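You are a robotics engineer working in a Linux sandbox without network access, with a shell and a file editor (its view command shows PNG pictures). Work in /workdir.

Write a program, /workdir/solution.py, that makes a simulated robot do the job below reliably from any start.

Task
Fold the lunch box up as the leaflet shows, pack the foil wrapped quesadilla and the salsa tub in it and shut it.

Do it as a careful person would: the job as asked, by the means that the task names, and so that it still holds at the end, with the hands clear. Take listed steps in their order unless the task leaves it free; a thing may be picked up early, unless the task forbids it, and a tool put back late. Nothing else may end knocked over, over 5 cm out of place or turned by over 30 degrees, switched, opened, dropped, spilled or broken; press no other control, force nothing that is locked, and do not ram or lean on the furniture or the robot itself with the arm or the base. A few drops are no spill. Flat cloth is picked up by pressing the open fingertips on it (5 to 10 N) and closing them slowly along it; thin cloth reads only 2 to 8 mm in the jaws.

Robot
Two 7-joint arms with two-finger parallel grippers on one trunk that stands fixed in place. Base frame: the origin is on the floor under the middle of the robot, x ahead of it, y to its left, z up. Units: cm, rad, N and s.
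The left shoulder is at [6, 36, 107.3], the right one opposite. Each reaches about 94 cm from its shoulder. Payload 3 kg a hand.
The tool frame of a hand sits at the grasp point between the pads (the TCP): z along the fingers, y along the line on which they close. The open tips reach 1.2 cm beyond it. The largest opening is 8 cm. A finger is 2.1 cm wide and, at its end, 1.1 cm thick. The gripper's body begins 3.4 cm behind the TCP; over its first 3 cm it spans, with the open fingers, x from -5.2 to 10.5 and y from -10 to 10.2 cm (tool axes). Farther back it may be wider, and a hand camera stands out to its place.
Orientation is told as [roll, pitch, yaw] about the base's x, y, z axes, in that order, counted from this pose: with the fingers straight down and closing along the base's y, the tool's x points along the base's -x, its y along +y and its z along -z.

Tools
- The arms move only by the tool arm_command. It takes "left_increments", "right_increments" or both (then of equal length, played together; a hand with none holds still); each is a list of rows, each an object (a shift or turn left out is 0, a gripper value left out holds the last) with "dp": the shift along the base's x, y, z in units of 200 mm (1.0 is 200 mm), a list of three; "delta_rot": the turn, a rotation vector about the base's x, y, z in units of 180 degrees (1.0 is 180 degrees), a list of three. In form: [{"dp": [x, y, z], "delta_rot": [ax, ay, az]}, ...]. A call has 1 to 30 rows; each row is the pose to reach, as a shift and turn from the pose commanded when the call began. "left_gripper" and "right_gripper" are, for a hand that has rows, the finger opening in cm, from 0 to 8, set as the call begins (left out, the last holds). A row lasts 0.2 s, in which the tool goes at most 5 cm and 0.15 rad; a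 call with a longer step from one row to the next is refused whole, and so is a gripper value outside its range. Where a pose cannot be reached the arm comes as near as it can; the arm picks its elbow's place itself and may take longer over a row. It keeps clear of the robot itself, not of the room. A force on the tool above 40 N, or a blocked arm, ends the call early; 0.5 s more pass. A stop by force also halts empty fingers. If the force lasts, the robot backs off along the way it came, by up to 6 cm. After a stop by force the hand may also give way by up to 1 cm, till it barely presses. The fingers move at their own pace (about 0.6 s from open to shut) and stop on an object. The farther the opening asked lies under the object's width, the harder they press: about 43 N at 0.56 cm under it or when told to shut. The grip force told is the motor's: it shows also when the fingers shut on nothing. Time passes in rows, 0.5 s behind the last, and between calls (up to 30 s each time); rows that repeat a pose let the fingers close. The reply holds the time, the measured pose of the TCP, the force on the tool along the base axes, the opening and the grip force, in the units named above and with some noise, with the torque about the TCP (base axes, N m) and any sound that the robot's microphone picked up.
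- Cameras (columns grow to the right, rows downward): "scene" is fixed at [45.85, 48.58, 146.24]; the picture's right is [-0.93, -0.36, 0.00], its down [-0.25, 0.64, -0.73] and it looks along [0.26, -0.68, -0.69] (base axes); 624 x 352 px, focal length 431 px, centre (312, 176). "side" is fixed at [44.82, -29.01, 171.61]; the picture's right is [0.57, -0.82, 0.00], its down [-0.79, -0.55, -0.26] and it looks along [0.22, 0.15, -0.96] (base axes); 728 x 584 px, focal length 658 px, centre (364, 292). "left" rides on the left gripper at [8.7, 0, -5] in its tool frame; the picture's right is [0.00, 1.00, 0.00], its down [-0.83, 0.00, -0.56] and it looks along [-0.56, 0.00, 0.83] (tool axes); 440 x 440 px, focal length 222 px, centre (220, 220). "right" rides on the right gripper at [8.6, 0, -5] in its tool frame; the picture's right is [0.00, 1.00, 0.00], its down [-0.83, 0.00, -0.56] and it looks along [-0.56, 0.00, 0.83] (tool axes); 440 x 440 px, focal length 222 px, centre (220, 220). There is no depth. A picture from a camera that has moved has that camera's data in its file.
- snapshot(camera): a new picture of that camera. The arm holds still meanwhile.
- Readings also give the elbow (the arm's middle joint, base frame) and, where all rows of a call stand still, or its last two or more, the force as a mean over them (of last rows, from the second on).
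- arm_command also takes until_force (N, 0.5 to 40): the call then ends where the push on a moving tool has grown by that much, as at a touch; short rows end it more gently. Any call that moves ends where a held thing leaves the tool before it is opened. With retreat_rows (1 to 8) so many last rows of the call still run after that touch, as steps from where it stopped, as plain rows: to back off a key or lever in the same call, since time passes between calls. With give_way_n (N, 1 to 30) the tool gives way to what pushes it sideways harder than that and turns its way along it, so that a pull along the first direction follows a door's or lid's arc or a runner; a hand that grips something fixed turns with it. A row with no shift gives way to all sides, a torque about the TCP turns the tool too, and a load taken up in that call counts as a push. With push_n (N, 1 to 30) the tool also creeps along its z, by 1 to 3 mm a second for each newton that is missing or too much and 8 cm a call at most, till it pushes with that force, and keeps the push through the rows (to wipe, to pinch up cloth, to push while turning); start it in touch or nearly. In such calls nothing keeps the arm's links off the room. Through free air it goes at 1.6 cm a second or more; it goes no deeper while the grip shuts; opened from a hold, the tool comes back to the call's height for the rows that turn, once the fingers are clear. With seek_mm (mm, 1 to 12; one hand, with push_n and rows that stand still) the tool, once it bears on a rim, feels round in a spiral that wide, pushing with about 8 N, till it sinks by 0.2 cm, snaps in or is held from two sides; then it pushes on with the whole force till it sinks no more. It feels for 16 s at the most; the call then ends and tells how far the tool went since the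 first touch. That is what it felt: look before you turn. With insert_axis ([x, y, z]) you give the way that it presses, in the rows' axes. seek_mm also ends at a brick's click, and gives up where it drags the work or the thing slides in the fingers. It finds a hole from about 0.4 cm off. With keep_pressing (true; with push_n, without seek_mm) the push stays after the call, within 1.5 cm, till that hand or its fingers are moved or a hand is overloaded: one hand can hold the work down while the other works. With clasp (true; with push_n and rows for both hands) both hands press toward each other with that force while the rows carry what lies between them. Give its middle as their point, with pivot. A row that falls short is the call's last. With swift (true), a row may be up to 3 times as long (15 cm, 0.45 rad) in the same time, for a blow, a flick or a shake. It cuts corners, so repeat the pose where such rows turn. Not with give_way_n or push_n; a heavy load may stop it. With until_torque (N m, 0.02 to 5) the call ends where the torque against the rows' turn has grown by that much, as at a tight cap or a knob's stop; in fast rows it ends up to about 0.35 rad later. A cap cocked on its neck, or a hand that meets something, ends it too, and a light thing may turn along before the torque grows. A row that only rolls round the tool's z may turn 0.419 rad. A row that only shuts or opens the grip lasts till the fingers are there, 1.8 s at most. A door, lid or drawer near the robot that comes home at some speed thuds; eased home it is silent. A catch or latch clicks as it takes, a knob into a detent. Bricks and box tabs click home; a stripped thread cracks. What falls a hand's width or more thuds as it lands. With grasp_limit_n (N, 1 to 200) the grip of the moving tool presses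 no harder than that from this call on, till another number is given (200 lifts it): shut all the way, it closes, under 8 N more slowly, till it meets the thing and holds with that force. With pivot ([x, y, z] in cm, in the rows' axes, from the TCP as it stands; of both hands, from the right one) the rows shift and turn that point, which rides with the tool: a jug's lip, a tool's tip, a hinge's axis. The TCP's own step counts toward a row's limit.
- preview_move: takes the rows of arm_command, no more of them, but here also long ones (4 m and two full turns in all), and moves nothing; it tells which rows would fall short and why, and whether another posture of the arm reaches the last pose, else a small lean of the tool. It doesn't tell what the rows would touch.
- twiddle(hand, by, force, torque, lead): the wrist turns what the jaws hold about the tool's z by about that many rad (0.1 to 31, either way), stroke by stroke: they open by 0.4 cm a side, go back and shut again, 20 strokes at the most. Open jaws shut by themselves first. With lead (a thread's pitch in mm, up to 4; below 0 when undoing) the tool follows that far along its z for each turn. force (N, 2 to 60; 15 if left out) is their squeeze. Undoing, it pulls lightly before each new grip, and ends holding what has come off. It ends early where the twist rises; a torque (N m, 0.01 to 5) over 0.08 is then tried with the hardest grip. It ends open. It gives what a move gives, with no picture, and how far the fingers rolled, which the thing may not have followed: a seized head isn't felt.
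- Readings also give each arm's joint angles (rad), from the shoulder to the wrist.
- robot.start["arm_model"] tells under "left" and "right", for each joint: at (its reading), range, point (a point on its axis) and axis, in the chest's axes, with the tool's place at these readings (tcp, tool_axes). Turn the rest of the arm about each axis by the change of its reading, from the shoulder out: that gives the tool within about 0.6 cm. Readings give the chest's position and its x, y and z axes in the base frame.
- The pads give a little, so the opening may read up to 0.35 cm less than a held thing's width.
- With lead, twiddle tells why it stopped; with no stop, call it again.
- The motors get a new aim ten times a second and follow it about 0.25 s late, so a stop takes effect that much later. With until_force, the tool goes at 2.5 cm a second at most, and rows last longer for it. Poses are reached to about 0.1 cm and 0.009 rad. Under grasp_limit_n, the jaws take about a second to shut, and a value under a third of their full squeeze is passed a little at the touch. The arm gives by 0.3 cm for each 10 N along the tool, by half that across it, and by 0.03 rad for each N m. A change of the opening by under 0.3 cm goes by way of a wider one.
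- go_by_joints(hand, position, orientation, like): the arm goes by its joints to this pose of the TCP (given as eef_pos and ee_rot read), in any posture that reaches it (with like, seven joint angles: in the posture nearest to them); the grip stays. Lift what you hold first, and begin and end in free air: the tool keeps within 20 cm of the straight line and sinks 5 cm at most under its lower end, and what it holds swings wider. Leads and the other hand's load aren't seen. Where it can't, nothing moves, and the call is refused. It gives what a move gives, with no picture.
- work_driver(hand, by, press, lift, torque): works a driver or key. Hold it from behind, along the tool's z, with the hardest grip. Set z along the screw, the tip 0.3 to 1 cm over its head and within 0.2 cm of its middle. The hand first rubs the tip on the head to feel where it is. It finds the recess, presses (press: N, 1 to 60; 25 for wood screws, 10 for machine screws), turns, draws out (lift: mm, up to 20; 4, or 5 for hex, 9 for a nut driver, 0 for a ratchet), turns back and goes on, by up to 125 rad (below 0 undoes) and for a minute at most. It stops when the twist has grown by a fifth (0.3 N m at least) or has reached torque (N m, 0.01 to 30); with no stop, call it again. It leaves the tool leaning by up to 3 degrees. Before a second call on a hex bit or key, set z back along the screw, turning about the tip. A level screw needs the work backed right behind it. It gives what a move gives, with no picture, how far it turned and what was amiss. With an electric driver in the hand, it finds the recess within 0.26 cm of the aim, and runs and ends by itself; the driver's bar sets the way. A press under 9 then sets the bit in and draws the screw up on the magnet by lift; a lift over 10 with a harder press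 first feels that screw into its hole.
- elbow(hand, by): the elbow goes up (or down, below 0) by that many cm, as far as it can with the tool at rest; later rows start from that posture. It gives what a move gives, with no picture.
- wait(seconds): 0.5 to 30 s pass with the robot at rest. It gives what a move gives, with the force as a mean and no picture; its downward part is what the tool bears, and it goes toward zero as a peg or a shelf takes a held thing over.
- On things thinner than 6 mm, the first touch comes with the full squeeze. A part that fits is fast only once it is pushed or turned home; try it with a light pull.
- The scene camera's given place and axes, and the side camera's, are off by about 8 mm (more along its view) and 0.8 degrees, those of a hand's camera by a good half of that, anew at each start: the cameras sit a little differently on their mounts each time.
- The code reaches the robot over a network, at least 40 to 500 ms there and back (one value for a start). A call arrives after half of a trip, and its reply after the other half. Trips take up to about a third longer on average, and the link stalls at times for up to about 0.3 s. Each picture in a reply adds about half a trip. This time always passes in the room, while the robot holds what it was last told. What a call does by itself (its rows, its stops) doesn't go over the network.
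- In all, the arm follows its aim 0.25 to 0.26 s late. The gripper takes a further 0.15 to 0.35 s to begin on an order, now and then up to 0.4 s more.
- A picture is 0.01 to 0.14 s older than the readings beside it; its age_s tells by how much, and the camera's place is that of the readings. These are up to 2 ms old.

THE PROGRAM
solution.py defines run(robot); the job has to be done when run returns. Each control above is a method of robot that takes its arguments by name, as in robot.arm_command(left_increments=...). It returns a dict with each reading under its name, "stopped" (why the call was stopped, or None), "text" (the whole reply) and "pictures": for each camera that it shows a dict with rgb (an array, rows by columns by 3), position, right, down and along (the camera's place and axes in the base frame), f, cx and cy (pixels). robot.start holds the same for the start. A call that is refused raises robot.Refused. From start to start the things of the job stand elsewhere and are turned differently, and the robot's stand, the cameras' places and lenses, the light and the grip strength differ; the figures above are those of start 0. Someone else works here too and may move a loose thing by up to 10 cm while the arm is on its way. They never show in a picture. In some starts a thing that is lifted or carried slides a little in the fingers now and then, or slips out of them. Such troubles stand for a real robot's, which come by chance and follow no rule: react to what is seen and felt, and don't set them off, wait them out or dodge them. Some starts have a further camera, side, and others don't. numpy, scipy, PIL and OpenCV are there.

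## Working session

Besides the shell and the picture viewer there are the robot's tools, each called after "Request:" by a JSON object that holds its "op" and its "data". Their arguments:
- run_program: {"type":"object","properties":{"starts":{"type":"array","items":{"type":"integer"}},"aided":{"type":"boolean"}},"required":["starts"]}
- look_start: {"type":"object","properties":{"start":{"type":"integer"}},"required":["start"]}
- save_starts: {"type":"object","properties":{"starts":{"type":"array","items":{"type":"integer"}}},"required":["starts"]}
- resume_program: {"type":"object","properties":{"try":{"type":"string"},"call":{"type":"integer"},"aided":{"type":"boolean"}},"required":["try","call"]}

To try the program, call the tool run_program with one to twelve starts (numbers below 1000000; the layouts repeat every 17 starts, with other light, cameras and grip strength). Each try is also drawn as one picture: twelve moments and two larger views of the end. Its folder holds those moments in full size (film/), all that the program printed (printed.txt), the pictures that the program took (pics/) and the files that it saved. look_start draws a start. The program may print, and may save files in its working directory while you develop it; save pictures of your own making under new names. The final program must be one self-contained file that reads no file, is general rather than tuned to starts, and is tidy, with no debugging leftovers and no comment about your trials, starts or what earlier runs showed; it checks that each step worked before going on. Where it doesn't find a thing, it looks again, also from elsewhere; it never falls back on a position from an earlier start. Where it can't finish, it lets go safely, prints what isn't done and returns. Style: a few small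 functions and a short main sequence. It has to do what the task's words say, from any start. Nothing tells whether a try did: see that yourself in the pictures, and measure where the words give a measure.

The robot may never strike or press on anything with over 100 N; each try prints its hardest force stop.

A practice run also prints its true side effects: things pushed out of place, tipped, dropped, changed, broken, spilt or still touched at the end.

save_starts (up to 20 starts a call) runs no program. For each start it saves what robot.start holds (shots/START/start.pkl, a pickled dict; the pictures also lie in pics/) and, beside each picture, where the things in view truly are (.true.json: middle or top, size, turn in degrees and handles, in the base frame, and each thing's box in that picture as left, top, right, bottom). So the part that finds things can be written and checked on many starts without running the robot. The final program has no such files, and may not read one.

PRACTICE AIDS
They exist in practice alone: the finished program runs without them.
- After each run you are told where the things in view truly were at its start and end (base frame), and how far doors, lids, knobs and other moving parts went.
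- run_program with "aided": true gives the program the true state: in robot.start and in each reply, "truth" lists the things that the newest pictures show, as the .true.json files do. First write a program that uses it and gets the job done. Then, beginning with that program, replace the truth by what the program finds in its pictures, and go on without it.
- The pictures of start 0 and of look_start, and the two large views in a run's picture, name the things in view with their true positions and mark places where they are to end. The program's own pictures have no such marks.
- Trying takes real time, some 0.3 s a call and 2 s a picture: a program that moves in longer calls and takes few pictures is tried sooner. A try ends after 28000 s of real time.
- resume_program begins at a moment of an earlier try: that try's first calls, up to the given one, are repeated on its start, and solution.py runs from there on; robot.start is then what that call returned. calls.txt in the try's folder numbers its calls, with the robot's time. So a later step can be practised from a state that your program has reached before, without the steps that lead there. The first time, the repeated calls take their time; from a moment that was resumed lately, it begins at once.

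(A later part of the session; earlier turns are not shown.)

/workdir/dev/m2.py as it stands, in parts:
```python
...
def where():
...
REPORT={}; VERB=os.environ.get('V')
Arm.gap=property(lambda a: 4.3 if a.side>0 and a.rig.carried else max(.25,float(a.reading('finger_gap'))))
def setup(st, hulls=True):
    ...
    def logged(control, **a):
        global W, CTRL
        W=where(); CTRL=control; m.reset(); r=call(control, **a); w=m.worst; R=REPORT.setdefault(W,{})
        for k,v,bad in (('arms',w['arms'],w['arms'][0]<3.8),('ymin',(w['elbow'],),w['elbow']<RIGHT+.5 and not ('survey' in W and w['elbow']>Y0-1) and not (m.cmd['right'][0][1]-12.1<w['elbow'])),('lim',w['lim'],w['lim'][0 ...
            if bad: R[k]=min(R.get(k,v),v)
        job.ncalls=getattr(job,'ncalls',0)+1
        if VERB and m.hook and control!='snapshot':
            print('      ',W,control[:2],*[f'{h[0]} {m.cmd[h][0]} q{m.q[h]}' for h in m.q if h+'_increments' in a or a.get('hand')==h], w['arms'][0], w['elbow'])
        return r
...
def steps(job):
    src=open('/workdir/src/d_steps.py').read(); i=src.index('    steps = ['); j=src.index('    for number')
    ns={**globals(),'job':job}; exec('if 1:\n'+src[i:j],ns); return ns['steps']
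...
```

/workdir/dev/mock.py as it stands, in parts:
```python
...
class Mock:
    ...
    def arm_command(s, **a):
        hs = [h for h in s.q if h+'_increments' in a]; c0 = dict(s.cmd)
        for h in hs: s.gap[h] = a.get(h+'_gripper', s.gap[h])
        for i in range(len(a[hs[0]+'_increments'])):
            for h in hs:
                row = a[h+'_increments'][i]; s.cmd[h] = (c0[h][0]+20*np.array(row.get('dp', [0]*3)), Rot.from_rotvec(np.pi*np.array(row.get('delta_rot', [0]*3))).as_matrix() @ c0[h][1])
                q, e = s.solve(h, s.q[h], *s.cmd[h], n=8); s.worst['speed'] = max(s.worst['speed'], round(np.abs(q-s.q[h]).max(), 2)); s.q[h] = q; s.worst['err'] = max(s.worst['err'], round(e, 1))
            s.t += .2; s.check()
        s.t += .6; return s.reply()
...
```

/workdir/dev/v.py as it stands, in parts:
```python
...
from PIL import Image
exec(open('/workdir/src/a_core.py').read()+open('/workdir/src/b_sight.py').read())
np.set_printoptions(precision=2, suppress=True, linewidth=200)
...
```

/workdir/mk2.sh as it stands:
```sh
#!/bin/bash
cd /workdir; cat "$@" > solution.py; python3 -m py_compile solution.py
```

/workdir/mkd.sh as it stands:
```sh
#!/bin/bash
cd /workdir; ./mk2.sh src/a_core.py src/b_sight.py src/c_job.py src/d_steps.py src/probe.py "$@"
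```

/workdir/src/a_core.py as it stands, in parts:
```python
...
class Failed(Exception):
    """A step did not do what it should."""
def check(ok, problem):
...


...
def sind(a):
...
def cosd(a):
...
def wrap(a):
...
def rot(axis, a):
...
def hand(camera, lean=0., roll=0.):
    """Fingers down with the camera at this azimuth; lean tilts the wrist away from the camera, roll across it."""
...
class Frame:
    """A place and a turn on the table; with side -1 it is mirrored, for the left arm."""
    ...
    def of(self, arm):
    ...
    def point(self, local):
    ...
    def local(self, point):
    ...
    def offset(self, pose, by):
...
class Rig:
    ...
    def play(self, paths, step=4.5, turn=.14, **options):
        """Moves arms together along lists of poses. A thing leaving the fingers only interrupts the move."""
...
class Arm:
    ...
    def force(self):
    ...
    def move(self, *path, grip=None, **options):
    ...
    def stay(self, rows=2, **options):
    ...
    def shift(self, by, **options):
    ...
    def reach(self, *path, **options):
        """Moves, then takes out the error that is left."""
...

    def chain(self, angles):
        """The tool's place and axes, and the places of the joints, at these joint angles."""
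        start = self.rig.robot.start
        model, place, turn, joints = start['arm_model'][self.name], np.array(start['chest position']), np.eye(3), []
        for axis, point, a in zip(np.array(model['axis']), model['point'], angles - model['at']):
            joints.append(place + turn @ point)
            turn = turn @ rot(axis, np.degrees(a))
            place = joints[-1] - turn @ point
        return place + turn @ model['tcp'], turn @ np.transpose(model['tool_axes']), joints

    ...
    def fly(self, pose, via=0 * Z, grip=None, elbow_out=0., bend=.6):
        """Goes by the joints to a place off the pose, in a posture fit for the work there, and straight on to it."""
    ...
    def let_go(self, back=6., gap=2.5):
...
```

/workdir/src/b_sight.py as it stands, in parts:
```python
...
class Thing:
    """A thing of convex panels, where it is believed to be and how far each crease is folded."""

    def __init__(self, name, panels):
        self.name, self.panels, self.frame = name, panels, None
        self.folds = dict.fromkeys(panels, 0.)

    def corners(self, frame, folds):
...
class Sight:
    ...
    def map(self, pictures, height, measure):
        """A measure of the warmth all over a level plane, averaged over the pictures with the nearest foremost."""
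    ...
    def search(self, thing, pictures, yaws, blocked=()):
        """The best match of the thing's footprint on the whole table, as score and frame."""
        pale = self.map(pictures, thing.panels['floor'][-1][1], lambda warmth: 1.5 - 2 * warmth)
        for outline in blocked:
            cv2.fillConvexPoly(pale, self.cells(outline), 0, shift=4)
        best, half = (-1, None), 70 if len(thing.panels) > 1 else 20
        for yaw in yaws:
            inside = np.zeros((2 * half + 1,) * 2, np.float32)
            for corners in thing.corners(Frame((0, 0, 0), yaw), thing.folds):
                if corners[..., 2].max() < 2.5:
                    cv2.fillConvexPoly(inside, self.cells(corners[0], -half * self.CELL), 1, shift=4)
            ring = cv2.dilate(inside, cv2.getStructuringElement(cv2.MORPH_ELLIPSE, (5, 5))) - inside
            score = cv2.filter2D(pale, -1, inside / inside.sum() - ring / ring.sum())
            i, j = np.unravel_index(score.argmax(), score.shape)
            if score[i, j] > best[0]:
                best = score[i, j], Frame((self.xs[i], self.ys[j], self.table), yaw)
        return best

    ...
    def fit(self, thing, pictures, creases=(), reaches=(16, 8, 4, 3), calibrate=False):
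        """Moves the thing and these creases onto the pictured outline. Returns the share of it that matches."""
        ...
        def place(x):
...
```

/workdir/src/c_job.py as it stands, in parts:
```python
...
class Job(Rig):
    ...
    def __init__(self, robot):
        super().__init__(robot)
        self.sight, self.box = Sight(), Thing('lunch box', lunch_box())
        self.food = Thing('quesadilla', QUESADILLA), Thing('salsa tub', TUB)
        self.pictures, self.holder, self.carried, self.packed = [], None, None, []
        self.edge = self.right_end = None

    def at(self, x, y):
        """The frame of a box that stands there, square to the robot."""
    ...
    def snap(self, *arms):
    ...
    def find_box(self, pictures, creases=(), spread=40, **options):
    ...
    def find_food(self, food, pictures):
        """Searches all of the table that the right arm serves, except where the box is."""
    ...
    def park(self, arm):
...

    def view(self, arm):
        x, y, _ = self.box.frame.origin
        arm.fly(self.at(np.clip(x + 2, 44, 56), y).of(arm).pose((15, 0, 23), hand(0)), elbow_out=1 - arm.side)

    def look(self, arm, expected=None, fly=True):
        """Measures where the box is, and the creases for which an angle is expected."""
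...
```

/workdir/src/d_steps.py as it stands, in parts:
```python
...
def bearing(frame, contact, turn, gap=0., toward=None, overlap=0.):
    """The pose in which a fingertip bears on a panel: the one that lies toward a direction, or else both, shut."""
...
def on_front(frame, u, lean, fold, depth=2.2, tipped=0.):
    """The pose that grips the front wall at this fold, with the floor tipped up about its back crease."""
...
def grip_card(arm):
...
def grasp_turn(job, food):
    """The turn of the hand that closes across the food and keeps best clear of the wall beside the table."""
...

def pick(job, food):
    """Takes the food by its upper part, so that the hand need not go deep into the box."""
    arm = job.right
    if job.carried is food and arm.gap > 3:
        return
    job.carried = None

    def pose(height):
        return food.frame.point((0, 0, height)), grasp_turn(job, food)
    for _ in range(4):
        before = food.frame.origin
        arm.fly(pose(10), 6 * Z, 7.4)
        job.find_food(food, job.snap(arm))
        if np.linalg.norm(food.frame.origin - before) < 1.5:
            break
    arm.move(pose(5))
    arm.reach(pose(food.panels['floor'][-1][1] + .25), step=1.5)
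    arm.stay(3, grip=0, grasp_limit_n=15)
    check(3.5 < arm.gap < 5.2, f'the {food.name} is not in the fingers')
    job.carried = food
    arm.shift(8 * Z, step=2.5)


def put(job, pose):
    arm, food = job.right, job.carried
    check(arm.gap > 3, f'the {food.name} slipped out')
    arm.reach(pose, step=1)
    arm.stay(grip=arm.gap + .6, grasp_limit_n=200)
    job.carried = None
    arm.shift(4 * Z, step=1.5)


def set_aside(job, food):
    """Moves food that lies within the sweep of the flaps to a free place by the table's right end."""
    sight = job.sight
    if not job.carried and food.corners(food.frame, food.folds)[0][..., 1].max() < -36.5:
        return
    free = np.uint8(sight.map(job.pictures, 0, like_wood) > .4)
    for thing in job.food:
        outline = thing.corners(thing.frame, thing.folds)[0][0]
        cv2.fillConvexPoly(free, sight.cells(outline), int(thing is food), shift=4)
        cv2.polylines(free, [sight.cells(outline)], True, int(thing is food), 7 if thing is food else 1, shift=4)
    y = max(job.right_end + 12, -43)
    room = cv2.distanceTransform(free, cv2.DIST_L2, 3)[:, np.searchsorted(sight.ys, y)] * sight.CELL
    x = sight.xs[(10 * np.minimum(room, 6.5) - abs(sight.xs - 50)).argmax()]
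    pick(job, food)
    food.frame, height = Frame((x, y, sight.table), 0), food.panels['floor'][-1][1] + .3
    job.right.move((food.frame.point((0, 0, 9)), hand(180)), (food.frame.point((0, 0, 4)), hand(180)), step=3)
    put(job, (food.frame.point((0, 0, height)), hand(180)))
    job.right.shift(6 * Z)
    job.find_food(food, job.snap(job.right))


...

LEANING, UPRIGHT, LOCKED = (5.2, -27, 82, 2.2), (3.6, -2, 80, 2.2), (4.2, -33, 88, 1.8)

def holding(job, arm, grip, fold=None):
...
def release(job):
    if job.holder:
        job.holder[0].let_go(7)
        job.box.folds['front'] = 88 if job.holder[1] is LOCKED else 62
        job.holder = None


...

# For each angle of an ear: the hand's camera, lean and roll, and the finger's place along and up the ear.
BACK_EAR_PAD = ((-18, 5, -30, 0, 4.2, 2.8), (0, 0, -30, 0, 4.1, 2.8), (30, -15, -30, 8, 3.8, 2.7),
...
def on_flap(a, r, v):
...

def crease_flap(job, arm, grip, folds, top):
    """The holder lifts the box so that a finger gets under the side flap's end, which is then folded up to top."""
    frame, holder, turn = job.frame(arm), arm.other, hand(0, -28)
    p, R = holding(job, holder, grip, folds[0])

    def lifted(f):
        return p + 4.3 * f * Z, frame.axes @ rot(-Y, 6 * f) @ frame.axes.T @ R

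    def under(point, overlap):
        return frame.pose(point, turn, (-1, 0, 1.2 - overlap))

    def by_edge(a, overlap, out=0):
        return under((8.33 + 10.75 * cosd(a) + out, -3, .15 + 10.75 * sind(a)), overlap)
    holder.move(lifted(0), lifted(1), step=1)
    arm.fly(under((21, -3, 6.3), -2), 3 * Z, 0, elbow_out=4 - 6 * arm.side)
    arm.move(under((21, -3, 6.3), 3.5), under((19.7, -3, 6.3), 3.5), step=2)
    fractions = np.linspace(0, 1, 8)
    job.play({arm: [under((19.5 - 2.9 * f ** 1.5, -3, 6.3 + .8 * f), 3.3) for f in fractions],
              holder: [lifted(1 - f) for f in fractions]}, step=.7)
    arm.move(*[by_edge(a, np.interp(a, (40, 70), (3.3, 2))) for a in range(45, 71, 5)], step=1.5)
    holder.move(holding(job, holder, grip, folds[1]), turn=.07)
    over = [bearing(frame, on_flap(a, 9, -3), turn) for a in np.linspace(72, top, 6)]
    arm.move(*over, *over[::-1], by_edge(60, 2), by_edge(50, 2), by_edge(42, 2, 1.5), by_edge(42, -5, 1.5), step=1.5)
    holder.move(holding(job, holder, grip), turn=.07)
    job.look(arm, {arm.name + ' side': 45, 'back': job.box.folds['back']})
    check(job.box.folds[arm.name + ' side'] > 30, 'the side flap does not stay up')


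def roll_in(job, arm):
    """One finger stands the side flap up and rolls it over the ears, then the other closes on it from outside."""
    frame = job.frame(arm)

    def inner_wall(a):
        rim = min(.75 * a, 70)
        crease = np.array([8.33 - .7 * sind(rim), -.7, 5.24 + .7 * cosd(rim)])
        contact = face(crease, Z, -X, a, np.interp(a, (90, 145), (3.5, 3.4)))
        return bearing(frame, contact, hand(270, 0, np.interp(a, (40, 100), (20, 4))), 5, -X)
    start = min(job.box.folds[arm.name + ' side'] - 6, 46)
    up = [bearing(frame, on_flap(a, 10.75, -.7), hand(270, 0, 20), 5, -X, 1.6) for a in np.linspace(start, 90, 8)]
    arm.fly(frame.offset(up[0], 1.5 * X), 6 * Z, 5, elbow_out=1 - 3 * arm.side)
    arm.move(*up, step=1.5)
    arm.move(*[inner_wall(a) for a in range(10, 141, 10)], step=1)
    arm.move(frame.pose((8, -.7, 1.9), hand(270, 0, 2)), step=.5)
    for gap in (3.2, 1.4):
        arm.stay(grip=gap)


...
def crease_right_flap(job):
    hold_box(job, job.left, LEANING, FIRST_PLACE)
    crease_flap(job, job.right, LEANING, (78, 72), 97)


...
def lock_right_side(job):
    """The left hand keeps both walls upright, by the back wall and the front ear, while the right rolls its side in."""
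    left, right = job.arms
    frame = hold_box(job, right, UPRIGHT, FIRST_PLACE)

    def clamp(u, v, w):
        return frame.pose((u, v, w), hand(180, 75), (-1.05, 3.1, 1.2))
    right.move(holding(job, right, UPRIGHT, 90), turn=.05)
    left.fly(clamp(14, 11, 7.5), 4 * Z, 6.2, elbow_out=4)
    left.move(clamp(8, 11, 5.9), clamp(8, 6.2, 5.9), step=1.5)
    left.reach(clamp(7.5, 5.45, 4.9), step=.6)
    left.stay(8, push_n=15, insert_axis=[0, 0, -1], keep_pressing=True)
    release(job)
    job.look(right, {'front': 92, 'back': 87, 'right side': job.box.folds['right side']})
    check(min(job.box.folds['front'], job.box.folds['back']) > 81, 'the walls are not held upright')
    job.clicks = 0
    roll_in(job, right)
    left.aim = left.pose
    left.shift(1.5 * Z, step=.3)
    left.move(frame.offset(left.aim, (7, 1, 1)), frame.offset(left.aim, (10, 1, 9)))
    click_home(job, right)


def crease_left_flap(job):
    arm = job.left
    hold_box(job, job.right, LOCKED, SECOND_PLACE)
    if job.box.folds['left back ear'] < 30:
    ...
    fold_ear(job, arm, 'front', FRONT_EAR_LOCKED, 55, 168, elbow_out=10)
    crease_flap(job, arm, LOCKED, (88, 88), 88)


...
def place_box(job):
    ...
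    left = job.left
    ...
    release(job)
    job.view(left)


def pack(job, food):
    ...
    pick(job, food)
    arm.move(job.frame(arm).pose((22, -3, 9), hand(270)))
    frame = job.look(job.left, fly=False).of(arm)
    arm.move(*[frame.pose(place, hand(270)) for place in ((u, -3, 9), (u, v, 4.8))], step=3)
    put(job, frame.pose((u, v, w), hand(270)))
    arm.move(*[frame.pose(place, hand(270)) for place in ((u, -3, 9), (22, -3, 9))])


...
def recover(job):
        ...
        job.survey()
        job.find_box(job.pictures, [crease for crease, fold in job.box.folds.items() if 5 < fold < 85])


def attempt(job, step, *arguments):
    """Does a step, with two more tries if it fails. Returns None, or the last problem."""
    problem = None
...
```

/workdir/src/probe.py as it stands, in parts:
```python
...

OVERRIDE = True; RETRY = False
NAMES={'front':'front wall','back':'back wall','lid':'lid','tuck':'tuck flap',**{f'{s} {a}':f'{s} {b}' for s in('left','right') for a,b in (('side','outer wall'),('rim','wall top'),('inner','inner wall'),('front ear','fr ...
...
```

```bash
cd /workdir && cp -r src src_086 && python3 - <<'E'
import re
s=open('src/d_steps.py').read()
i=s.index("LEANING, UPRIGHT, LOCKED ="); j=s.index("# For each angle of an ear")
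s=s[:i]+'''# Grips on the front wall: the place along it, the hand's lean, the wall's fold, the depth and the elbow's place.
CARRYING, LEANING, UPRIGHT = (5.2, -4, 80, 2.2, 7), (5.2, -27, 82, 2.2, -6), (3.6, -2, 80, 2.2, 8)
LOCKED = (4.2, -33, 88, 1.8, -2)


def release(job):
    if job.holder:
        job.holder.let_go(7)
        job.box.folds['front'] = 88 if job.grip is LOCKED else 62
        job.holder = job.grip = None


def swing_front(job, fold):
    """Turns the holder about the front crease till the wall stands at this fold."""
    frame, (p, R) = job.box.frame, job.holder.aim
    crease, turn = frame.point((0, -5.27, .15)), frame.axes @ rot(X, job.box.folds['front'] - fold) @ frame.axes.T
    job.holder.move((crease + turn @ (p - crease), turn @ R), turn=.06)
    job.box.folds['front'] = fold


def take_hold(job, arm, grip):
    (u, lean, fold, depth, elbow_out), frame = grip, job.frame(arm)
    first, via, gap = (fold, frame.axes @ (5, -5, 4), 3) if grip is LOCKED else (76, 3 * Z, 6)
    arm.fly(on_front(frame, u, lean, first, -1), via, gap, elbow_out)
    arm.reach(on_front(frame, u, lean, first, depth), step=2)
    if gap > 3:
        arm.stay(grip=3)
    grip_card(arm)
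    arm.shift(max(arm.force[2] - 2, 0) / 33 * Z)
    job.holder, job.grip, job.box.folds['front'] = arm, grip, first
    swing_front(job, fold)


def carry_box(job, goal):
    start, (p, R) = job.box.frame, job.holder.aim
    end = goal.point(start.local(p)), goal.axes @ start.axes.T @ R
    job.holder.move((p + .4 * Z, R), goal.offset(end, .4 * Z), step=2.5, turn=.08)
    job.holder.move(end, step=.2)
    job.box.frame = goal


def hold_box(job, arm, grip, place):
    """Has the arm hold the box by its front wall at this place. Returns the box's frame for the other arm."""
    goal = job.at(*place)

    def off():
        return np.linalg.norm(job.box.frame.origin - goal.origin) + abs(wrap(job.box.frame.yaw - goal.yaw)) / 3
    for _ in range(4):
        if (job.holder, job.grip) != (arm, grip) or arm.gap < .12:
            release(job)
            job.park(arm.other)
            job.look(arm, {crease: job.box.folds[crease] for crease in ('front', 'back')})
            take_hold(job, arm, grip if grip is LOCKED or off() < 4 else CARRYING)
        if off() > 2.5:
            carry_box(job, goal)
        if job.grip is grip:
            frame = job.look(arm.other, dict(back=job.box.folds['back']))
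            if off() < 2.5:
                return frame
    raise Failed('the box does not stay at its place')


'''+s[j:]
i=s.index("def crease_flap"); j=s.index("def roll_in")
s=s[:i]+'''def crease_flap(job, arm, folds, top):
    """The holder lifts the box so that a finger gets under the side flap's end, which is then folded up to top."""
    frame, holder, turn, usual = job.frame(arm), job.holder, hand(0, -28), job.box.folds['front']
    swing_front(job, folds[0])
    p, R = holder.aim

    def lifted(f):
        return p + 4.3 * f * Z, frame.axes @ rot(-Y, 6 * f) @ frame.axes.T @ R

    def under(point, overlap):
        return frame.pose(point, turn, (-1, 0, 1.2 - overlap))

    def by_edge(a, overlap, out=0):
        return under((8.33 + 10.75 * cosd(a) + out, -3, .15 + 10.75 * sind(a)), overlap)
    holder.move(lifted(1), step=1)
    arm.fly(under((21, -3, 6.3), -2), 3 * Z, 0, elbow_out=4 - 6 * arm.side)
    arm.move(under((21, -3, 6.3), 3.5), under((19.7, -3, 6.3), 3.5), step=2)
    fractions = np.linspace(0, 1, 8)
    job.play({arm: [under((19.5 - 2.9 * f ** 1.5, -3, 6.3 + .8 * f), 3.3) for f in fractions],
              holder: [lifted(1 - f) for f in fractions]}, step=.7)
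    arm.move(*[by_edge(a, np.interp(a, (40, 70), (3.3, 2))) for a in range(45, 71, 5)], step=1.5)
    swing_front(job, folds[1])
    over = [bearing(frame, on_flap(a, 9, -3), turn) for a in np.linspace(72, top, 6)]
    arm.move(*over, *over[::-1], by_edge(60, 2), by_edge(50, 2), by_edge(42, 2, 1.5), by_edge(42, -5, 1.5), step=1.5)
    swing_front(job, usual)
    job.look(arm, {arm.name + ' side': 45, 'back': job.box.folds['back']})
    check(job.box.folds[arm.name + ' side'] > 30, 'the side flap does not stay up')


'''+s[j:]
s=s.replace("crease_flap(job, job.right, LEANING, (78, 72), 97)","crease_flap(job, job.right, (78, 72), 97)").replace("crease_flap(job, arm, LOCKED, (88, 88), 88)","crease_flap(job, arm, (88, 88), 88)")
s=s.replace("    right.move(holding(job, right, UPRIGHT, 90), turn=.05)\n","    swing_front(job, 90)\n")
s=s.replace("    job.holder = None\n    if job.edge:","    job.holder = job.grip = None\n    if job.edge:")
s=s.replace('''        job.find_box(job.pictures, [crease for crease, fold in job.box.folds.items() if 5 < fold < 85])
''','''        job.find_box(job.pictures, [crease for crease, fold in job.box.folds.items() if 5 < fold < 85])
        for food in job.food:
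            if food not in (*job.packed, job.carried):
                job.find_food(food, job.pictures)
''')
i=s.index("def pick("); j=s.index("def set_aside")
s=s[:i]+'''def pick(job, food):
    """Takes the food by its upper part, so that the hand need not go deep into the box."""
    arm = job.right
    if job.carried is food and arm.gap > 3:
        return
    job.carried = None

    def pose(height):
        return food.frame.point((0, 0, height)), grasp_turn(job, food)

    def still_there():
        seen = Thing(food.name, food.panels, food.frame)
        match = job.sight.fit(seen, job.snap(arm), reaches=(10, 6))
        return match > .5 and np.linalg.norm(seen.frame.origin - food.frame.origin) < .6
    for _ in range(5):
        before = food.frame.origin
        arm.fly(pose(11), 3 * Z, 7.4)
        job.find_food(food, job.snap(arm))
        if np.linalg.norm(food.frame.origin - before) > 2.5:
            continue
        arm.reach(pose(4.5), step=3)
        if still_there() and arm.feel(pose(food.height + .25)) and still_there():
            arm.stay(3, grip=0, grasp_limit_n=15)
            if 3.5 < arm.gap < 5.2:
                job.carried = food
                return arm.shift(4 * Z, step=2)
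            arm.stay(grip=7.4)
    raise Failed(f'the {food.name} is not in the fingers')


def put(job, pose):
    """Lowers the food until it stands, and lets go."""
    arm, food = job.right, job.carried
    check(arm.gap > 3, f'the {food.name} slipped out')
    arm.feel(pose)
    check(arm.gap > 3 and arm.pose[0][2] < pose[0][2] + 1.3, f'the {food.name} met something on its way down')
    arm.stay(grip=arm.gap + .6, grasp_limit_n=200)
    job.carried = None
    arm.shift(4 * Z, step=1.5)


'''+s[j:]
s=s.replace('''    food.frame, height = Frame((x, y, sight.table), 0), food.panels['floor'][-1][1] + .3
    job.right.move((food.frame.point((0, 0, 9)), hand(180)), (food.frame.point((0, 0, 4)), hand(180)), step=3)
    put(job, (food.frame.point((0, 0, height)), hand(180)))
''','''    food.frame = Frame((x, y, sight.table), 0)
    job.right.move((food.frame.point((0, 0, 6)), hand(180)), (food.frame.point((0, 0, 4)), hand(180)), step=3)
    job.snap(job.right)
    put(job, (food.frame.point((0, 0, food.height + .2)), hand(180)))
''')
s=s.replace('''    arm.move(job.frame(arm).pose((22, -3, 9), hand(270)))
    frame = job.look(job.left, fly=False).of(arm)
    arm.move(*[frame.pose(place, hand(270)) for place in ((u, -3, 9), (u, v, 4.8))], step=3)
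    put(job, frame.pose((u, v, w), hand(270)))
''','''    arm.move(job.frame(arm).pose((22, -3, 5), hand(270)))
    job.snap(arm)
    frame = job.look(job.left, fly=False).of(arm)
    arm.move(*[frame.pose(place, hand(270)) for place in ((16, -3, 8), (u, -3, 8), (u, v, 6.8))], step=3)
    put(job, frame.pose((u, v, w), hand(270)))
    job.packed.append(food)
''')
s=s.replace('''    arm.move(*[frame.pose(place, hand(270)) for place in ((u, -3, 9), (22, -3, 9))])
''','''    arm.move(frame.pose((u, -3, 9), hand(270)))
    job.snap(arm)
    arm.move(frame.pose((22, -3, 9), hand(270)))
    job.look(job.left, fly=False)
''')
open('src/d_steps.py','w').write(s)

s=open('src/a_core.py').read()
s=s.replace('''    def chain(self''','''    def feel(self, pose):
        """Goes slowly toward a pose. Tells whether it got there without meeting anything."""
        try:
            self.move(pose, step=.35, until_force=5)
        except Failed:
            return False
        return True

    def chain(self''')
open('src/a_core.py','w').write(s)

s=open('src/b_sight.py').read()
s=s.replace('''    def __init__(self, name, panels):
        self.name, self.panels, self.frame = name, panels, None
        self.folds = dict.fromkeys(panels, 0.)
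''','''    def __init__(self, name, panels, frame=None):
        self.name, self.panels, self.frame = name, panels, frame
        self.folds, self.height = dict.fromkeys(panels, 0.), panels['floor'][-1][1]
''').replace("pale = self.map(pictures, thing.panels['floor'][-1][1], lambda","pale = self.map(pictures, thing.height, lambda")
open('src/b_sight.py','w').write(s)
s=open('src/c_job.py').read()
s=s.replace("self.pictures, self.holder, self.carried, self.packed = [], None, None, []\n        self.edge = self.right_end = None","self.pictures, self.packed = [], []\n        self.holder = self.grip = self.carried = self.edge = self.right_end = None")
open('src/c_job.py','w').write(s)
s=open('dev/m2.py').read()
s=s.replace("w['speed']>.45","w['speed']>.27").replace("('lim',w['lim'],w['lim'][0]<.1)","('lim',w['lim'],w['lim'][0]<.1),('j6',(w.get('j6',9),),w.get('j6',9)<.15 and control=='arm_command')")
s=s.replace("Arm.gap=property(lambda a: 4.3 if a.side>0 and a.rig.carried else","Arm.gap=property(lambda a: 4.3 if a.side>0 and (a.rig.carried or 'pick' in where()) else")
open('dev/m2.py','w').write(s)
s=open('dev/mock.py').read()
s=s.replace("s.q[h] = q; s.worst['err']","s.q[h] = q; s.worst['j6'] = min(s.worst.get('j6', 9), round(abs(q[5]), 2)); s.worst['err']")
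open('dev/mock.py','w').write(s)
E
time python3 dev/m2.py 14 5 11
```

```text
14 5 fold_right_ears 46 calls 71 s
    14 carry_box:3<hold_box:13 l body/LID=-2.1; l body/LLW=-0.9; l body/TF=-1.9; l bbox/LID=-0.1; l stalk/LLW=-0.2; l l7/TF=-3.5;
    14 carry_box:4<hold_box:13 l body/LID=-0.9; l body/TF=-0.5; l body/LLW=-0.7; l l7/LID=-0.1; l l7/TF=-3.8;
    14 fold_ear:5<fold_right_ears:7 rJ f+/RLW=1.1; rJ f-/RLW=1.3;
    14 fold_ear:6<fold_right_ears:7 j6=0.11;
    14 fold_ear:7<fold_right_ears:7 j6=0.01;
    14 fold_ear:9<fold_right_ears:7 j6=0.01;
14 6 crease_right_flap 16 calls 25 s
    14 view:2<look:3 j6=0.02; speed=-0.38;
14 7 fold_left_ears 21 calls 30 s
    14 fold_ear:6<fold_left_ears:3 j6=0.11;
    14 fold_ear:7<fold_left_ears:3 arms=3.6 hand l7; j6=0.0;
    14 fold_ear:9<fold_left_ears:3 arms=3.6 hand l7; j6=0.0;
14 8 lock_right_side 30 calls 43 s
    14 view:2<look:3 j6=0.13; speed=-0.52;
    14 lock_right_side:8 lJ f-/LLW=0.8;
    14 lock_right_side:10 l body/LLW=-0.0;
    14 roll_in:13<lock_right_side:16 r body/RIW=-0.7;
    14 roll_in:14<lock_right_side:16 r body/RIW=-1.6;
    14 lock_right_side:18 l body/LLW=-0.2;
    14 click_home:4<lock_right_side:20 r body/RIW=-2.1;
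14 9 crease_left_flap 44 calls 72 s
    14 carry_box:3<hold_box:13 r body/RLW=0.1;
    14 start_back_ear:5<crease_left_flap:4 l bbox/LLW=0.0;
    14 start_back_ear:6<crease_left_flap:4 j6=0.02;
    14 fold_ear:5<crease_left_flap:5 j6=0.02; lJ f+/LLW=1.2; lJ f-/LLW=0.8;
    14 fold_ear:7<crease_left_flap:5 l bbox/LLW=-0.2; l bbox/LID=-0.1;
    14 fold_ear:6<crease_left_flap:6 j6=0.01;
    14 fold_ear:7<crease_left_flap:6 j6=0.04;
    14 fold_ear:9<crease_left_flap:6 j6=0.01;
    14 crease_flap:15<crease_left_flap:7 j6=0.03;
    14 crease_flap:16<crease_left_flap:7 j6=0.11;
    14 crease_flap:18<crease_left_flap:7 j6=0.11;
    14 crease_flap:20<crease_left_flap:7 j6=0.14;
    14 crease_flap:23<crease_left_flap:7 l body/LLW=0.1;
14 10 lock_left_side 17 calls 24 s
    14 roll_in:13<lock_left_side:3 l body/LIW=-0.7;
    14 roll_in:14<lock_left_side:3 l body/LIW=-1.6;
    14 click_home:4<lock_left_side:5 l body/LIW=-2.1;
14 11 place_box 19 calls 24 s
right end -53 total 326 468
real	0m25.599s
user	0m24.864s
sys	0m0.389s
```

```bash
cd /workdir && V=1 python3 dev/m2.py 14 5 11 | grep -E "take_hold|swing|carry|crease_flap|^14" | cut -c1-200
```

```text
       take_hold:3<hold_box:11 go l [25.7 -3.7 84.1] q[ 0.4  0.2  0.7  2.6 -1.   0.3  0.4] 16.4 -47.7
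       take_hold:3<hold_box:11 ar l [25.7 -3.7 81.1] q[ 0.4  0.3  0.6  2.5 -1.2  0.4  0.6] 22.6 -47.7
       take_hold:4<hold_box:11 ar l [26.5 -3.7 78. ] q[ 0.5  0.4  0.5  2.5 -1.4  0.4  0.7] 22.2 -47.7
       take_hold:6<hold_box:11 ar l [26.5 -3.7 78. ] q[ 0.5  0.4  0.5  2.5 -1.4  0.4  0.7] 22.2 -47.7
       grip_card:1<take_hold:7 ar l [26.5 -3.7 78. ] q[ 0.5  0.4  0.5  2.5 -1.4  0.4  0.7] 22.2 -47.7
       take_hold:8<hold_box:11 ar l [26.5 -3.7 78. ] q[ 0.5  0.4  0.5  2.5 -1.4  0.4  0.7] 22.2 -47.7
       swing_front:4<take_hold:10 ar l [26.7 -3.7 78. ] q[ 0.4  0.4  0.5  2.5 -1.3  0.3  0.6] 22.7 -47.7
       carry_box:3<hold_box:13 ar l [47.  -4.7 78.4] q[ 0.2  0.7  0.5  2.1 -1.   0.4 -0. ] 17.9 -47.7
       carry_box:4<hold_box:13 ar l [47.  -4.7 78. ] q[ 0.2  0.7  0.5  2.1 -1.   0.4 -0. ] 17.9 -47.7
       take_hold:3<hold_box:11 ar l [55.   5.  98.2] q[ 0.2  0.2  0.4  2.1 -0.1  0.9 -0.9] 23.2 -47.7
       take_hold:3<hold_box:11 go l [46.  -4.3 83.9] q[ 1.2  0.4 -0.3  2.2  1.7  0.2 -2.3] 18.2 -47.7
       take_hold:3<hold_box:11 ar l [46.  -4.3 80.9] q[ 1.2  0.5 -0.3  2.2  1.8  0.2 -2.5] 19.9 -47.7
       take_hold:4<hold_box:11 ar l [46.8 -4.3 77.8] q[ 1.1  0.6 -0.3  2.1  1.9  0.3 -2.5] 20.5 -47.7
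       take_hold:6<hold_box:11 ar l [46.8 -4.3 77.8] q[ 1.1  0.6 -0.3  2.1  1.9  0.3 -2.5] 21.2 -47.7
       grip_card:1<take_hold:7 ar l [46.8 -4.3 77.8] q[ 1.1  0.6 -0.3  2.1  1.9  0.3 -2.5] 21.2 -47.7
       take_hold:8<hold_box:11 ar l [46.8 -4.3 77.8] q[ 1.1  0.6 -0.3  2.1  1.9  0.3 -2.5] 21.2 -47.7
       swing_front:4<take_hold:10 ar l [47.2 -4.3 77.9] q[ 1.1  0.6 -0.2  2.1  1.7  0.3 -2.3] 21.4 -47.7
14 5 fold_right_ears 46 calls 71 s
    14 carry_box:3<hold_box:13 l body/LID=-2.1; l body/LLW=-0.9; l body/TF=-1.9; l bbox/LID=-0.1; l stalk/LLW=-0.2; l l7/TF=-3.5;
    14 carry_box:4<hold_box:13 l body/LID=-0.9; l body/TF=-0.5; l body/LLW=-0.7; l l7/LID=-0.1; l l7/TF=-3.8;
       swing_front:4<crease_flap:3 ar l [46.9 -4.3 77.9] q[ 1.1  0.6 -0.2  2.1  1.8  0.3 -2.5] 16.1 -46.2
       crease_flap:14<crease_right_flap:2 ar l [46.9 -4.3 82.2] q[ 1.1  0.5 -0.3  2.2  1.9  0.3 -2.5] 15.6 -46.2
       crease_flap:15<crease_right_flap:2 go r [ 50.  -33.4  85.7] q[ 0.4  0.2 -0.5  2.5  0.9  0.7 -2.4] 16.2 -50.1
       crease_flap:15<crease_right_flap:2 ar r [ 50.  -33.4  82.7] q[ 0.4  0.3 -0.4  2.5  1.   0.7 -2.5] 24.7 -50.1
       crease_flap:16<crease_right_flap:2 ar r [ 50.  -29.5  77.8] q[ 0.4  0.4 -0.3  2.4  1.2  0.7 -2.6] 20.8 -49.3
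       crease_flap:18<crease_right_flap:2 ar l [46.9 -4.3 77.9] q[ 1.1  0.6 -0.2  2.1  1.8  0.3 -2.5] r [ 50.  -26.5  78.8] q[ 0.5  0.4 -0.3  2.4  1.2  0.6 -2.5] 17.1 -46.1
       crease_flap:20<crease_right_flap:2 ar r [ 50.  -22.5  83.1] q[ 0.5  0.3 -0.3  2.5  1.1  0.6 -2.3] 13.9 -42.7
       swing_front:4<crease_flap:21 ar l [46.6 -4.3 77.8] q[ 1.2  0.6 -0.3  2.1  2.1  0.2 -2.7] 13.5 -41.9
       crease_flap:23<crease_right_flap:2 ar r [ 50.  -31.6  86.3] q[ 0.4  0.1 -0.4  2.5  0.9  0.7 -2.3] 10.5 -48.3
       swing_front:4<crease_flap:24 ar l [47.2 -4.3 77.9] q[ 1.   0.6 -0.2  2.1  1.7  0.3 -2.3] 22.5 -48.3
14 6 crease_right_flap 16 calls 25 s
       take_hold:3<hold_box:11 ar r [ 55.  -25.   98.2] q[ 0.2 -0.  -0.   2.3  0.   0.8 -1.4] 23.2 -46.2
       take_hold:3<hold_box:11 go r [ 46.  -13.6  84.1] q[-0.3  0.3  0.6  2.6 -1.1  0.2 -0.2] 18.5 -46.6
       take_hold:3<hold_box:11 ar r [ 46.  -13.6  81.1] q[-0.2  0.4  0.5  2.5 -1.3  0.2 -0. ] 18.7 -46.5
       take_hold:4<hold_box:11 ar r [ 46.8 -13.6  78. ] q[-0.1  0.5  0.4  2.4 -1.5  0.2  0.1] 18.8 -46.5
       take_hold:6<hold_box:11 ar r [ 46.8 -13.6  78. ] q[-0.1  0.5  0.4  2.4 -1.5  0.2  0.1] 18.9 -46.4
       grip_card:1<take_hold:7 ar r [ 46.8 -13.6  78. ] q[-0.1  0.5  0.4  2.4 -1.5  0.2  0.1] 18.9 -46.4
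       take_hold:8<hold_box:11 ar r [ 46.8 -13.6  78. ] q[-0.1  0.5  0.4  2.4 -1.5  0.2  0.1] 18.9 -46.4
       swing_front:4<take_hold:10 ar r [ 47.  -13.6  78. ] q[-0.2  0.5  0.5  2.4 -1.2  0.2 -0.1] 18.7 -47.2
14 7 fold_left_ears 21 calls 30 s
       swing_front:4<lock_right_side:7 ar r [ 47.7 -13.6  78.1] q[-0.3  0.6  0.7  2.4 -0.9  0.4 -0.5] 10.6 -49.9
14 8 lock_right_side 30 calls 43 s
       take_hold:3<hold_box:11 go r [ 42.5 -19.9  85.1] q[ 0.7  0.1 -0.4  2.7  1.3  0.6 -2.5] 22.4 -46.0
       take_hold:3<hold_box:11 ar r [ 47.5 -14.9  81.1] q[ 0.7  0.3 -0.3  2.5  1.5  0.6 -2.5] 20.4 -40.5
       take_hold:4<hold_box:11 ar r [ 47.6 -14.9  78.3] q[ 0.7  0.4 -0.3  2.4  1.6  0.6 -2.6] 20.5 -37.0
       grip_card:1<take_hold:7 ar r [ 47.6 -14.9  78.3] q[ 0.7  0.4 -0.3  2.4  1.6  0.6 -2.6] 20.7 -36.3
       take_hold:8<hold_box:11 ar r [ 47.6 -14.9  78.3] q[ 0.7  0.4 -0.3  2.4  1.6  0.6 -2.6] 20.7 -36.3
       swing_front:4<take_hold:10 ar r [ 47.6 -14.9  78.3] q[ 0.7  0.4 -0.3  2.4  1.6  0.6 -2.6] 20.7 -36.3
       carry_box:3<hold_box:13 ar r [ 48.6 -21.9  78.7] q[ 0.6  0.4 -0.4  2.5  1.5  0.7 -2.6] 20.6 -40.5
       carry_box:4<hold_box:13 ar r [ 48.6 -21.9  78.3] q[ 0.6  0.4 -0.4  2.5  1.5  0.7 -2.7] 26.9 -40.5
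       swing_front:4<crease_flap:3 ar r [ 48.6 -21.9  78.3] q[ 0.6  0.4 -0.4  2.5  1.5  0.7 -2.7] 10.4 -40.5
       crease_flap:14<crease_left_flap:7 ar r [ 48.6 -21.9  82.6] q[ 0.6  0.3 -0.4  2.5  1.4  0.8 -2.6] 11.2 -42.6
       crease_flap:15<crease_left_flap:7 ar l [51.1 -5.  85.7] q[ 0.1  0.5  0.6  2.3  0.3  0.  -0.3] 13.0 -42.6
       crease_flap:15<crease_left_flap:7 go l [51.   6.4 85.7] q[-0.2  0.4  0.7  2.4  0.6  0.3 -1.7] 15.0 -42.6
       crease_flap:15<crease_left_flap:7 ar l [51.   6.4 82.7] q[-0.2  0.5  0.7  2.4  0.6  0.2 -1.7] 29.9 -42.6
       crease_flap:16<crease_left_flap:7 ar l [51.   2.5 77.8] q[-0.   0.7  0.6  2.3  0.6  0.1 -1.7] 25.9 -42.6
       crease_flap:18<crease_left_flap:7 ar l [51.  -0.5 78.8] q[ 0.1  0.7  0.6  2.2  0.6  0.1 -1.6] r [ 48.6 -21.9  78.3] q[ 0.6  0.4 -0.4  2.5  1.5  0.7 -2.7] 21.5 -42.6
       crease_flap:20<crease_left_flap:7 ar l [51.  -4.5 83.1] q[ 0.2  0.6  0.5  2.2  0.6  0.2 -1.5] 16.4 -40.5
       swing_front:4<crease_flap:21 ar r [ 48.6 -21.9  78.3] q[ 0.6  0.4 -0.4  2.5  1.5  0.7 -2.7] 16.4 -40.5
       crease_flap:23<crease_left_flap:7 ar l [51.   4.6 86.3] q[-0.1  0.4  0.7  2.4  0.6  0.3 -1.7] 13.9 -40.5
       swing_front:4<crease_flap:24 ar r [ 48.6 -21.9  78.3] q[ 0.6  0.4 -0.4  2.5  1.5  0.7 -2.7] 24.0 -40.5
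14 9 crease_left_flap 44 calls 72 s
    14 carry_box:3<hold_box:13 r body/RLW=0.1;
    14 crease_flap:15<crease_left_flap:7 j6=0.03;
    14 crease_flap:16<crease_left_flap:7 j6=0.11;
    14 crease_flap:18<crease_left_flap:7 j6=0.11;
    14 crease_flap:20<crease_left_flap:7 j6=0.14;
    14 crease_flap:23<crease_left_flap:7 l body/LLW=0.1;
14 10 lock_left_side 17 calls 24 s
       take_hold:3<hold_box:11 go l [43.5 -7.1 85.1] q[ 1.   0.4 -0.1  2.2  1.5  0.4 -2.1] 15.7 -47.7
       take_hold:3<hold_box:11 ar l [ 48.5 -12.1  81.1] q[ 1.   0.6 -0.1  2.   1.4  0.4 -2. ] 17.0 -47.7
       take_hold:4<hold_box:11 ar l [ 48.6 -12.1  78.3] q[ 0.9  0.7 -0.1  1.9  1.5  0.4 -2.1] 17.6 -47.7
       grip_card:1<take_hold:7 ar l [ 48.6 -12.1  78.3] q[ 0.9  0.7 -0.1  1.9  1.5  0.4 -2.1] 18.4 -47.7
       take_hold:8<hold_box:11 ar l [ 48.6 -12.1  78.3] q[ 0.9  0.7 -0.1  1.9  1.5  0.4 -2.1] 18.4 -47.7
       swing_front:4<take_hold:10 ar l [ 48.6 -12.1  78.3] q[ 0.9  0.7 -0.1  1.9  1.5  0.4 -2.1] 18.4 -47.7
       carry_box:3<hold_box:13 ar l [42.6 -0.1 78.7] q[ 0.9  0.5 -0.1  2.3  1.8  0.4 -2.5] 18.2 -47.7
       carry_box:4<hold_box:13 ar l [42.6 -0.1 78.3] q[ 0.9  0.5 -0.1  2.3  1.8  0.4 -2.5] 25.6 -47.7
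14 11 place_box 19 calls 24 s
```

```bash
cd /workdir && sed -i 's/(5.2, -27, 82, 2.2, -6)/(5.2, -27, 82, 2.2, -8)/' src/d_steps.py && sed -i 's/^OVERRIDE = True/OVERRIDE = False/' src/probe.py && V=1 python3 dev/m2.py 14 5 6 | grep -E "swing|^14" | cut -c1-200; python3 dev/m2.py 14,0 1 2;  python3 dev/m2.py 14 12 15; ./mkd.sh
```

```text
       swing_front:4<take_hold:10 ar l [26.7 -3.7 78. ] q[ 0.4  0.4  0.5  2.5 -1.3  0.3  0.6] 22.7 -47.7
       swing_front:4<take_hold:10 ar l [47.2 -4.3 77.9] q[ 1.2  0.6 -0.4  2.1  1.7  0.4 -2.3] 21.6 -47.7
14 5 fold_right_ears 46 calls 71 s
       swing_front:4<crease_flap:3 ar l [46.9 -4.3 77.9] q[ 1.2  0.6 -0.4  2.1  1.8  0.3 -2.4] 16.4 -46.2
       swing_front:4<crease_flap:21 ar l [46.6 -4.3 77.8] q[ 1.3  0.6 -0.4  2.1  2.1  0.3 -2.7] 13.9 -41.9
       swing_front:4<crease_flap:24 ar l [47.2 -4.3 77.9] q[ 1.2  0.6 -0.3  2.1  1.7  0.4 -2.3] 22.9 -48.3
14 6 crease_right_flap 16 calls 25 s
14 1 set_aside 17 calls 16 s
    14 pick:20<set_aside:13 j6=0.09;
    14 pick:21<set_aside:13 j6=0.01;
    14 pick:22<set_aside:13 j6=0.01;
    14 pick:25<set_aside:13 j6=0.08;
14 2 set_aside 18 calls 17 s
    14 set_aside:15 lim=0.08 r 4; j6=0.02;
    14 put:4<set_aside:17 j6=0.0;
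    14 put:6<set_aside:17 j6=0.04;
    14 put:8<set_aside:17 lim=0.07 r 4; j6=0.0;
    14 set_aside:18 lim=0.05 r 4;
right end -53 total 57 63
0 1 set_aside 17 calls 16 s
0 2 set_aside 18 calls 17 s
right end -53 total 56 62
14 12 pack 21 calls 21 s
14 13 pack 22 calls 22 s
    14 pick:16<pack:2 lim=0.05 r 4;
    14 pick:20<pack:2 lim=0.06 r 4; j6=0.04;
    14 pick:21<pack:2 lim=0.09 r 4; j6=0.0;
    14 pick:22<pack:2 j6=0.04;
    14 pick:25<pack:2 lim=0.07 r 4; j6=0.03;
    14 pack:3 j6=0.13;
    14 pack:6 arms=3.5 hand l7;
    14 put:4<pack:7 arms=3.5 hand l7;
    14 put:8<pack:7 arms=3.5 hand l7;
    14 pack:9 arms=3.5 hand l7;
14 14 fold_wings 23 calls 36 s
    14 fold_wing:6<fold_wings:7 r body/RLW=-1.4;
    14 fold_wing:7<fold_wings:7 r body/RLW=-1.8; r bbox/RLW=-0.4;
    14 fold_wing:6<fold_wings:10 l body/LLW=-1.4;
    14 fold_wing:7<fold_wings:10 l body/LLW=-1.8; l bbox/LLW=-0.4;
14 15 shut_lid 22 calls 31 s
    14 shut_lid:7 r body/TF=-1.6; r bbox/TF=-0.1;
    14 shut_lid:18 r body/TF=-2.7; r body/LID=-1.5; j6=0.0;
    14 lift_off:1<shut_lid:19 r body/LID=-1.5; r body/TF=-2.6;
    14 lift_off:3<shut_lid:19 r body/LID=-0.2; r body/TF=-0.4;
right end -53 total 414 579
```

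```bash
cd /workdir && python3 - <<'E'
s=open('src/c_job.py').read()
s=s.replace("def view(self, arm):","def view(self, arm, u=15.):").replace("pose((15, 0, 23), hand(0)), elbow_out=1","pose((u, 0, 23), hand(0)), elbow_out=1")
open('src/c_job.py','w').write(s)
s=open('src/d_steps.py').read()
s=s.replace("    job.view(left)\n","    job.view(left, 17.5)\n")
open('src/d_steps.py','w').write(s)
E
./mkd.sh
```

```text
(no output)
```

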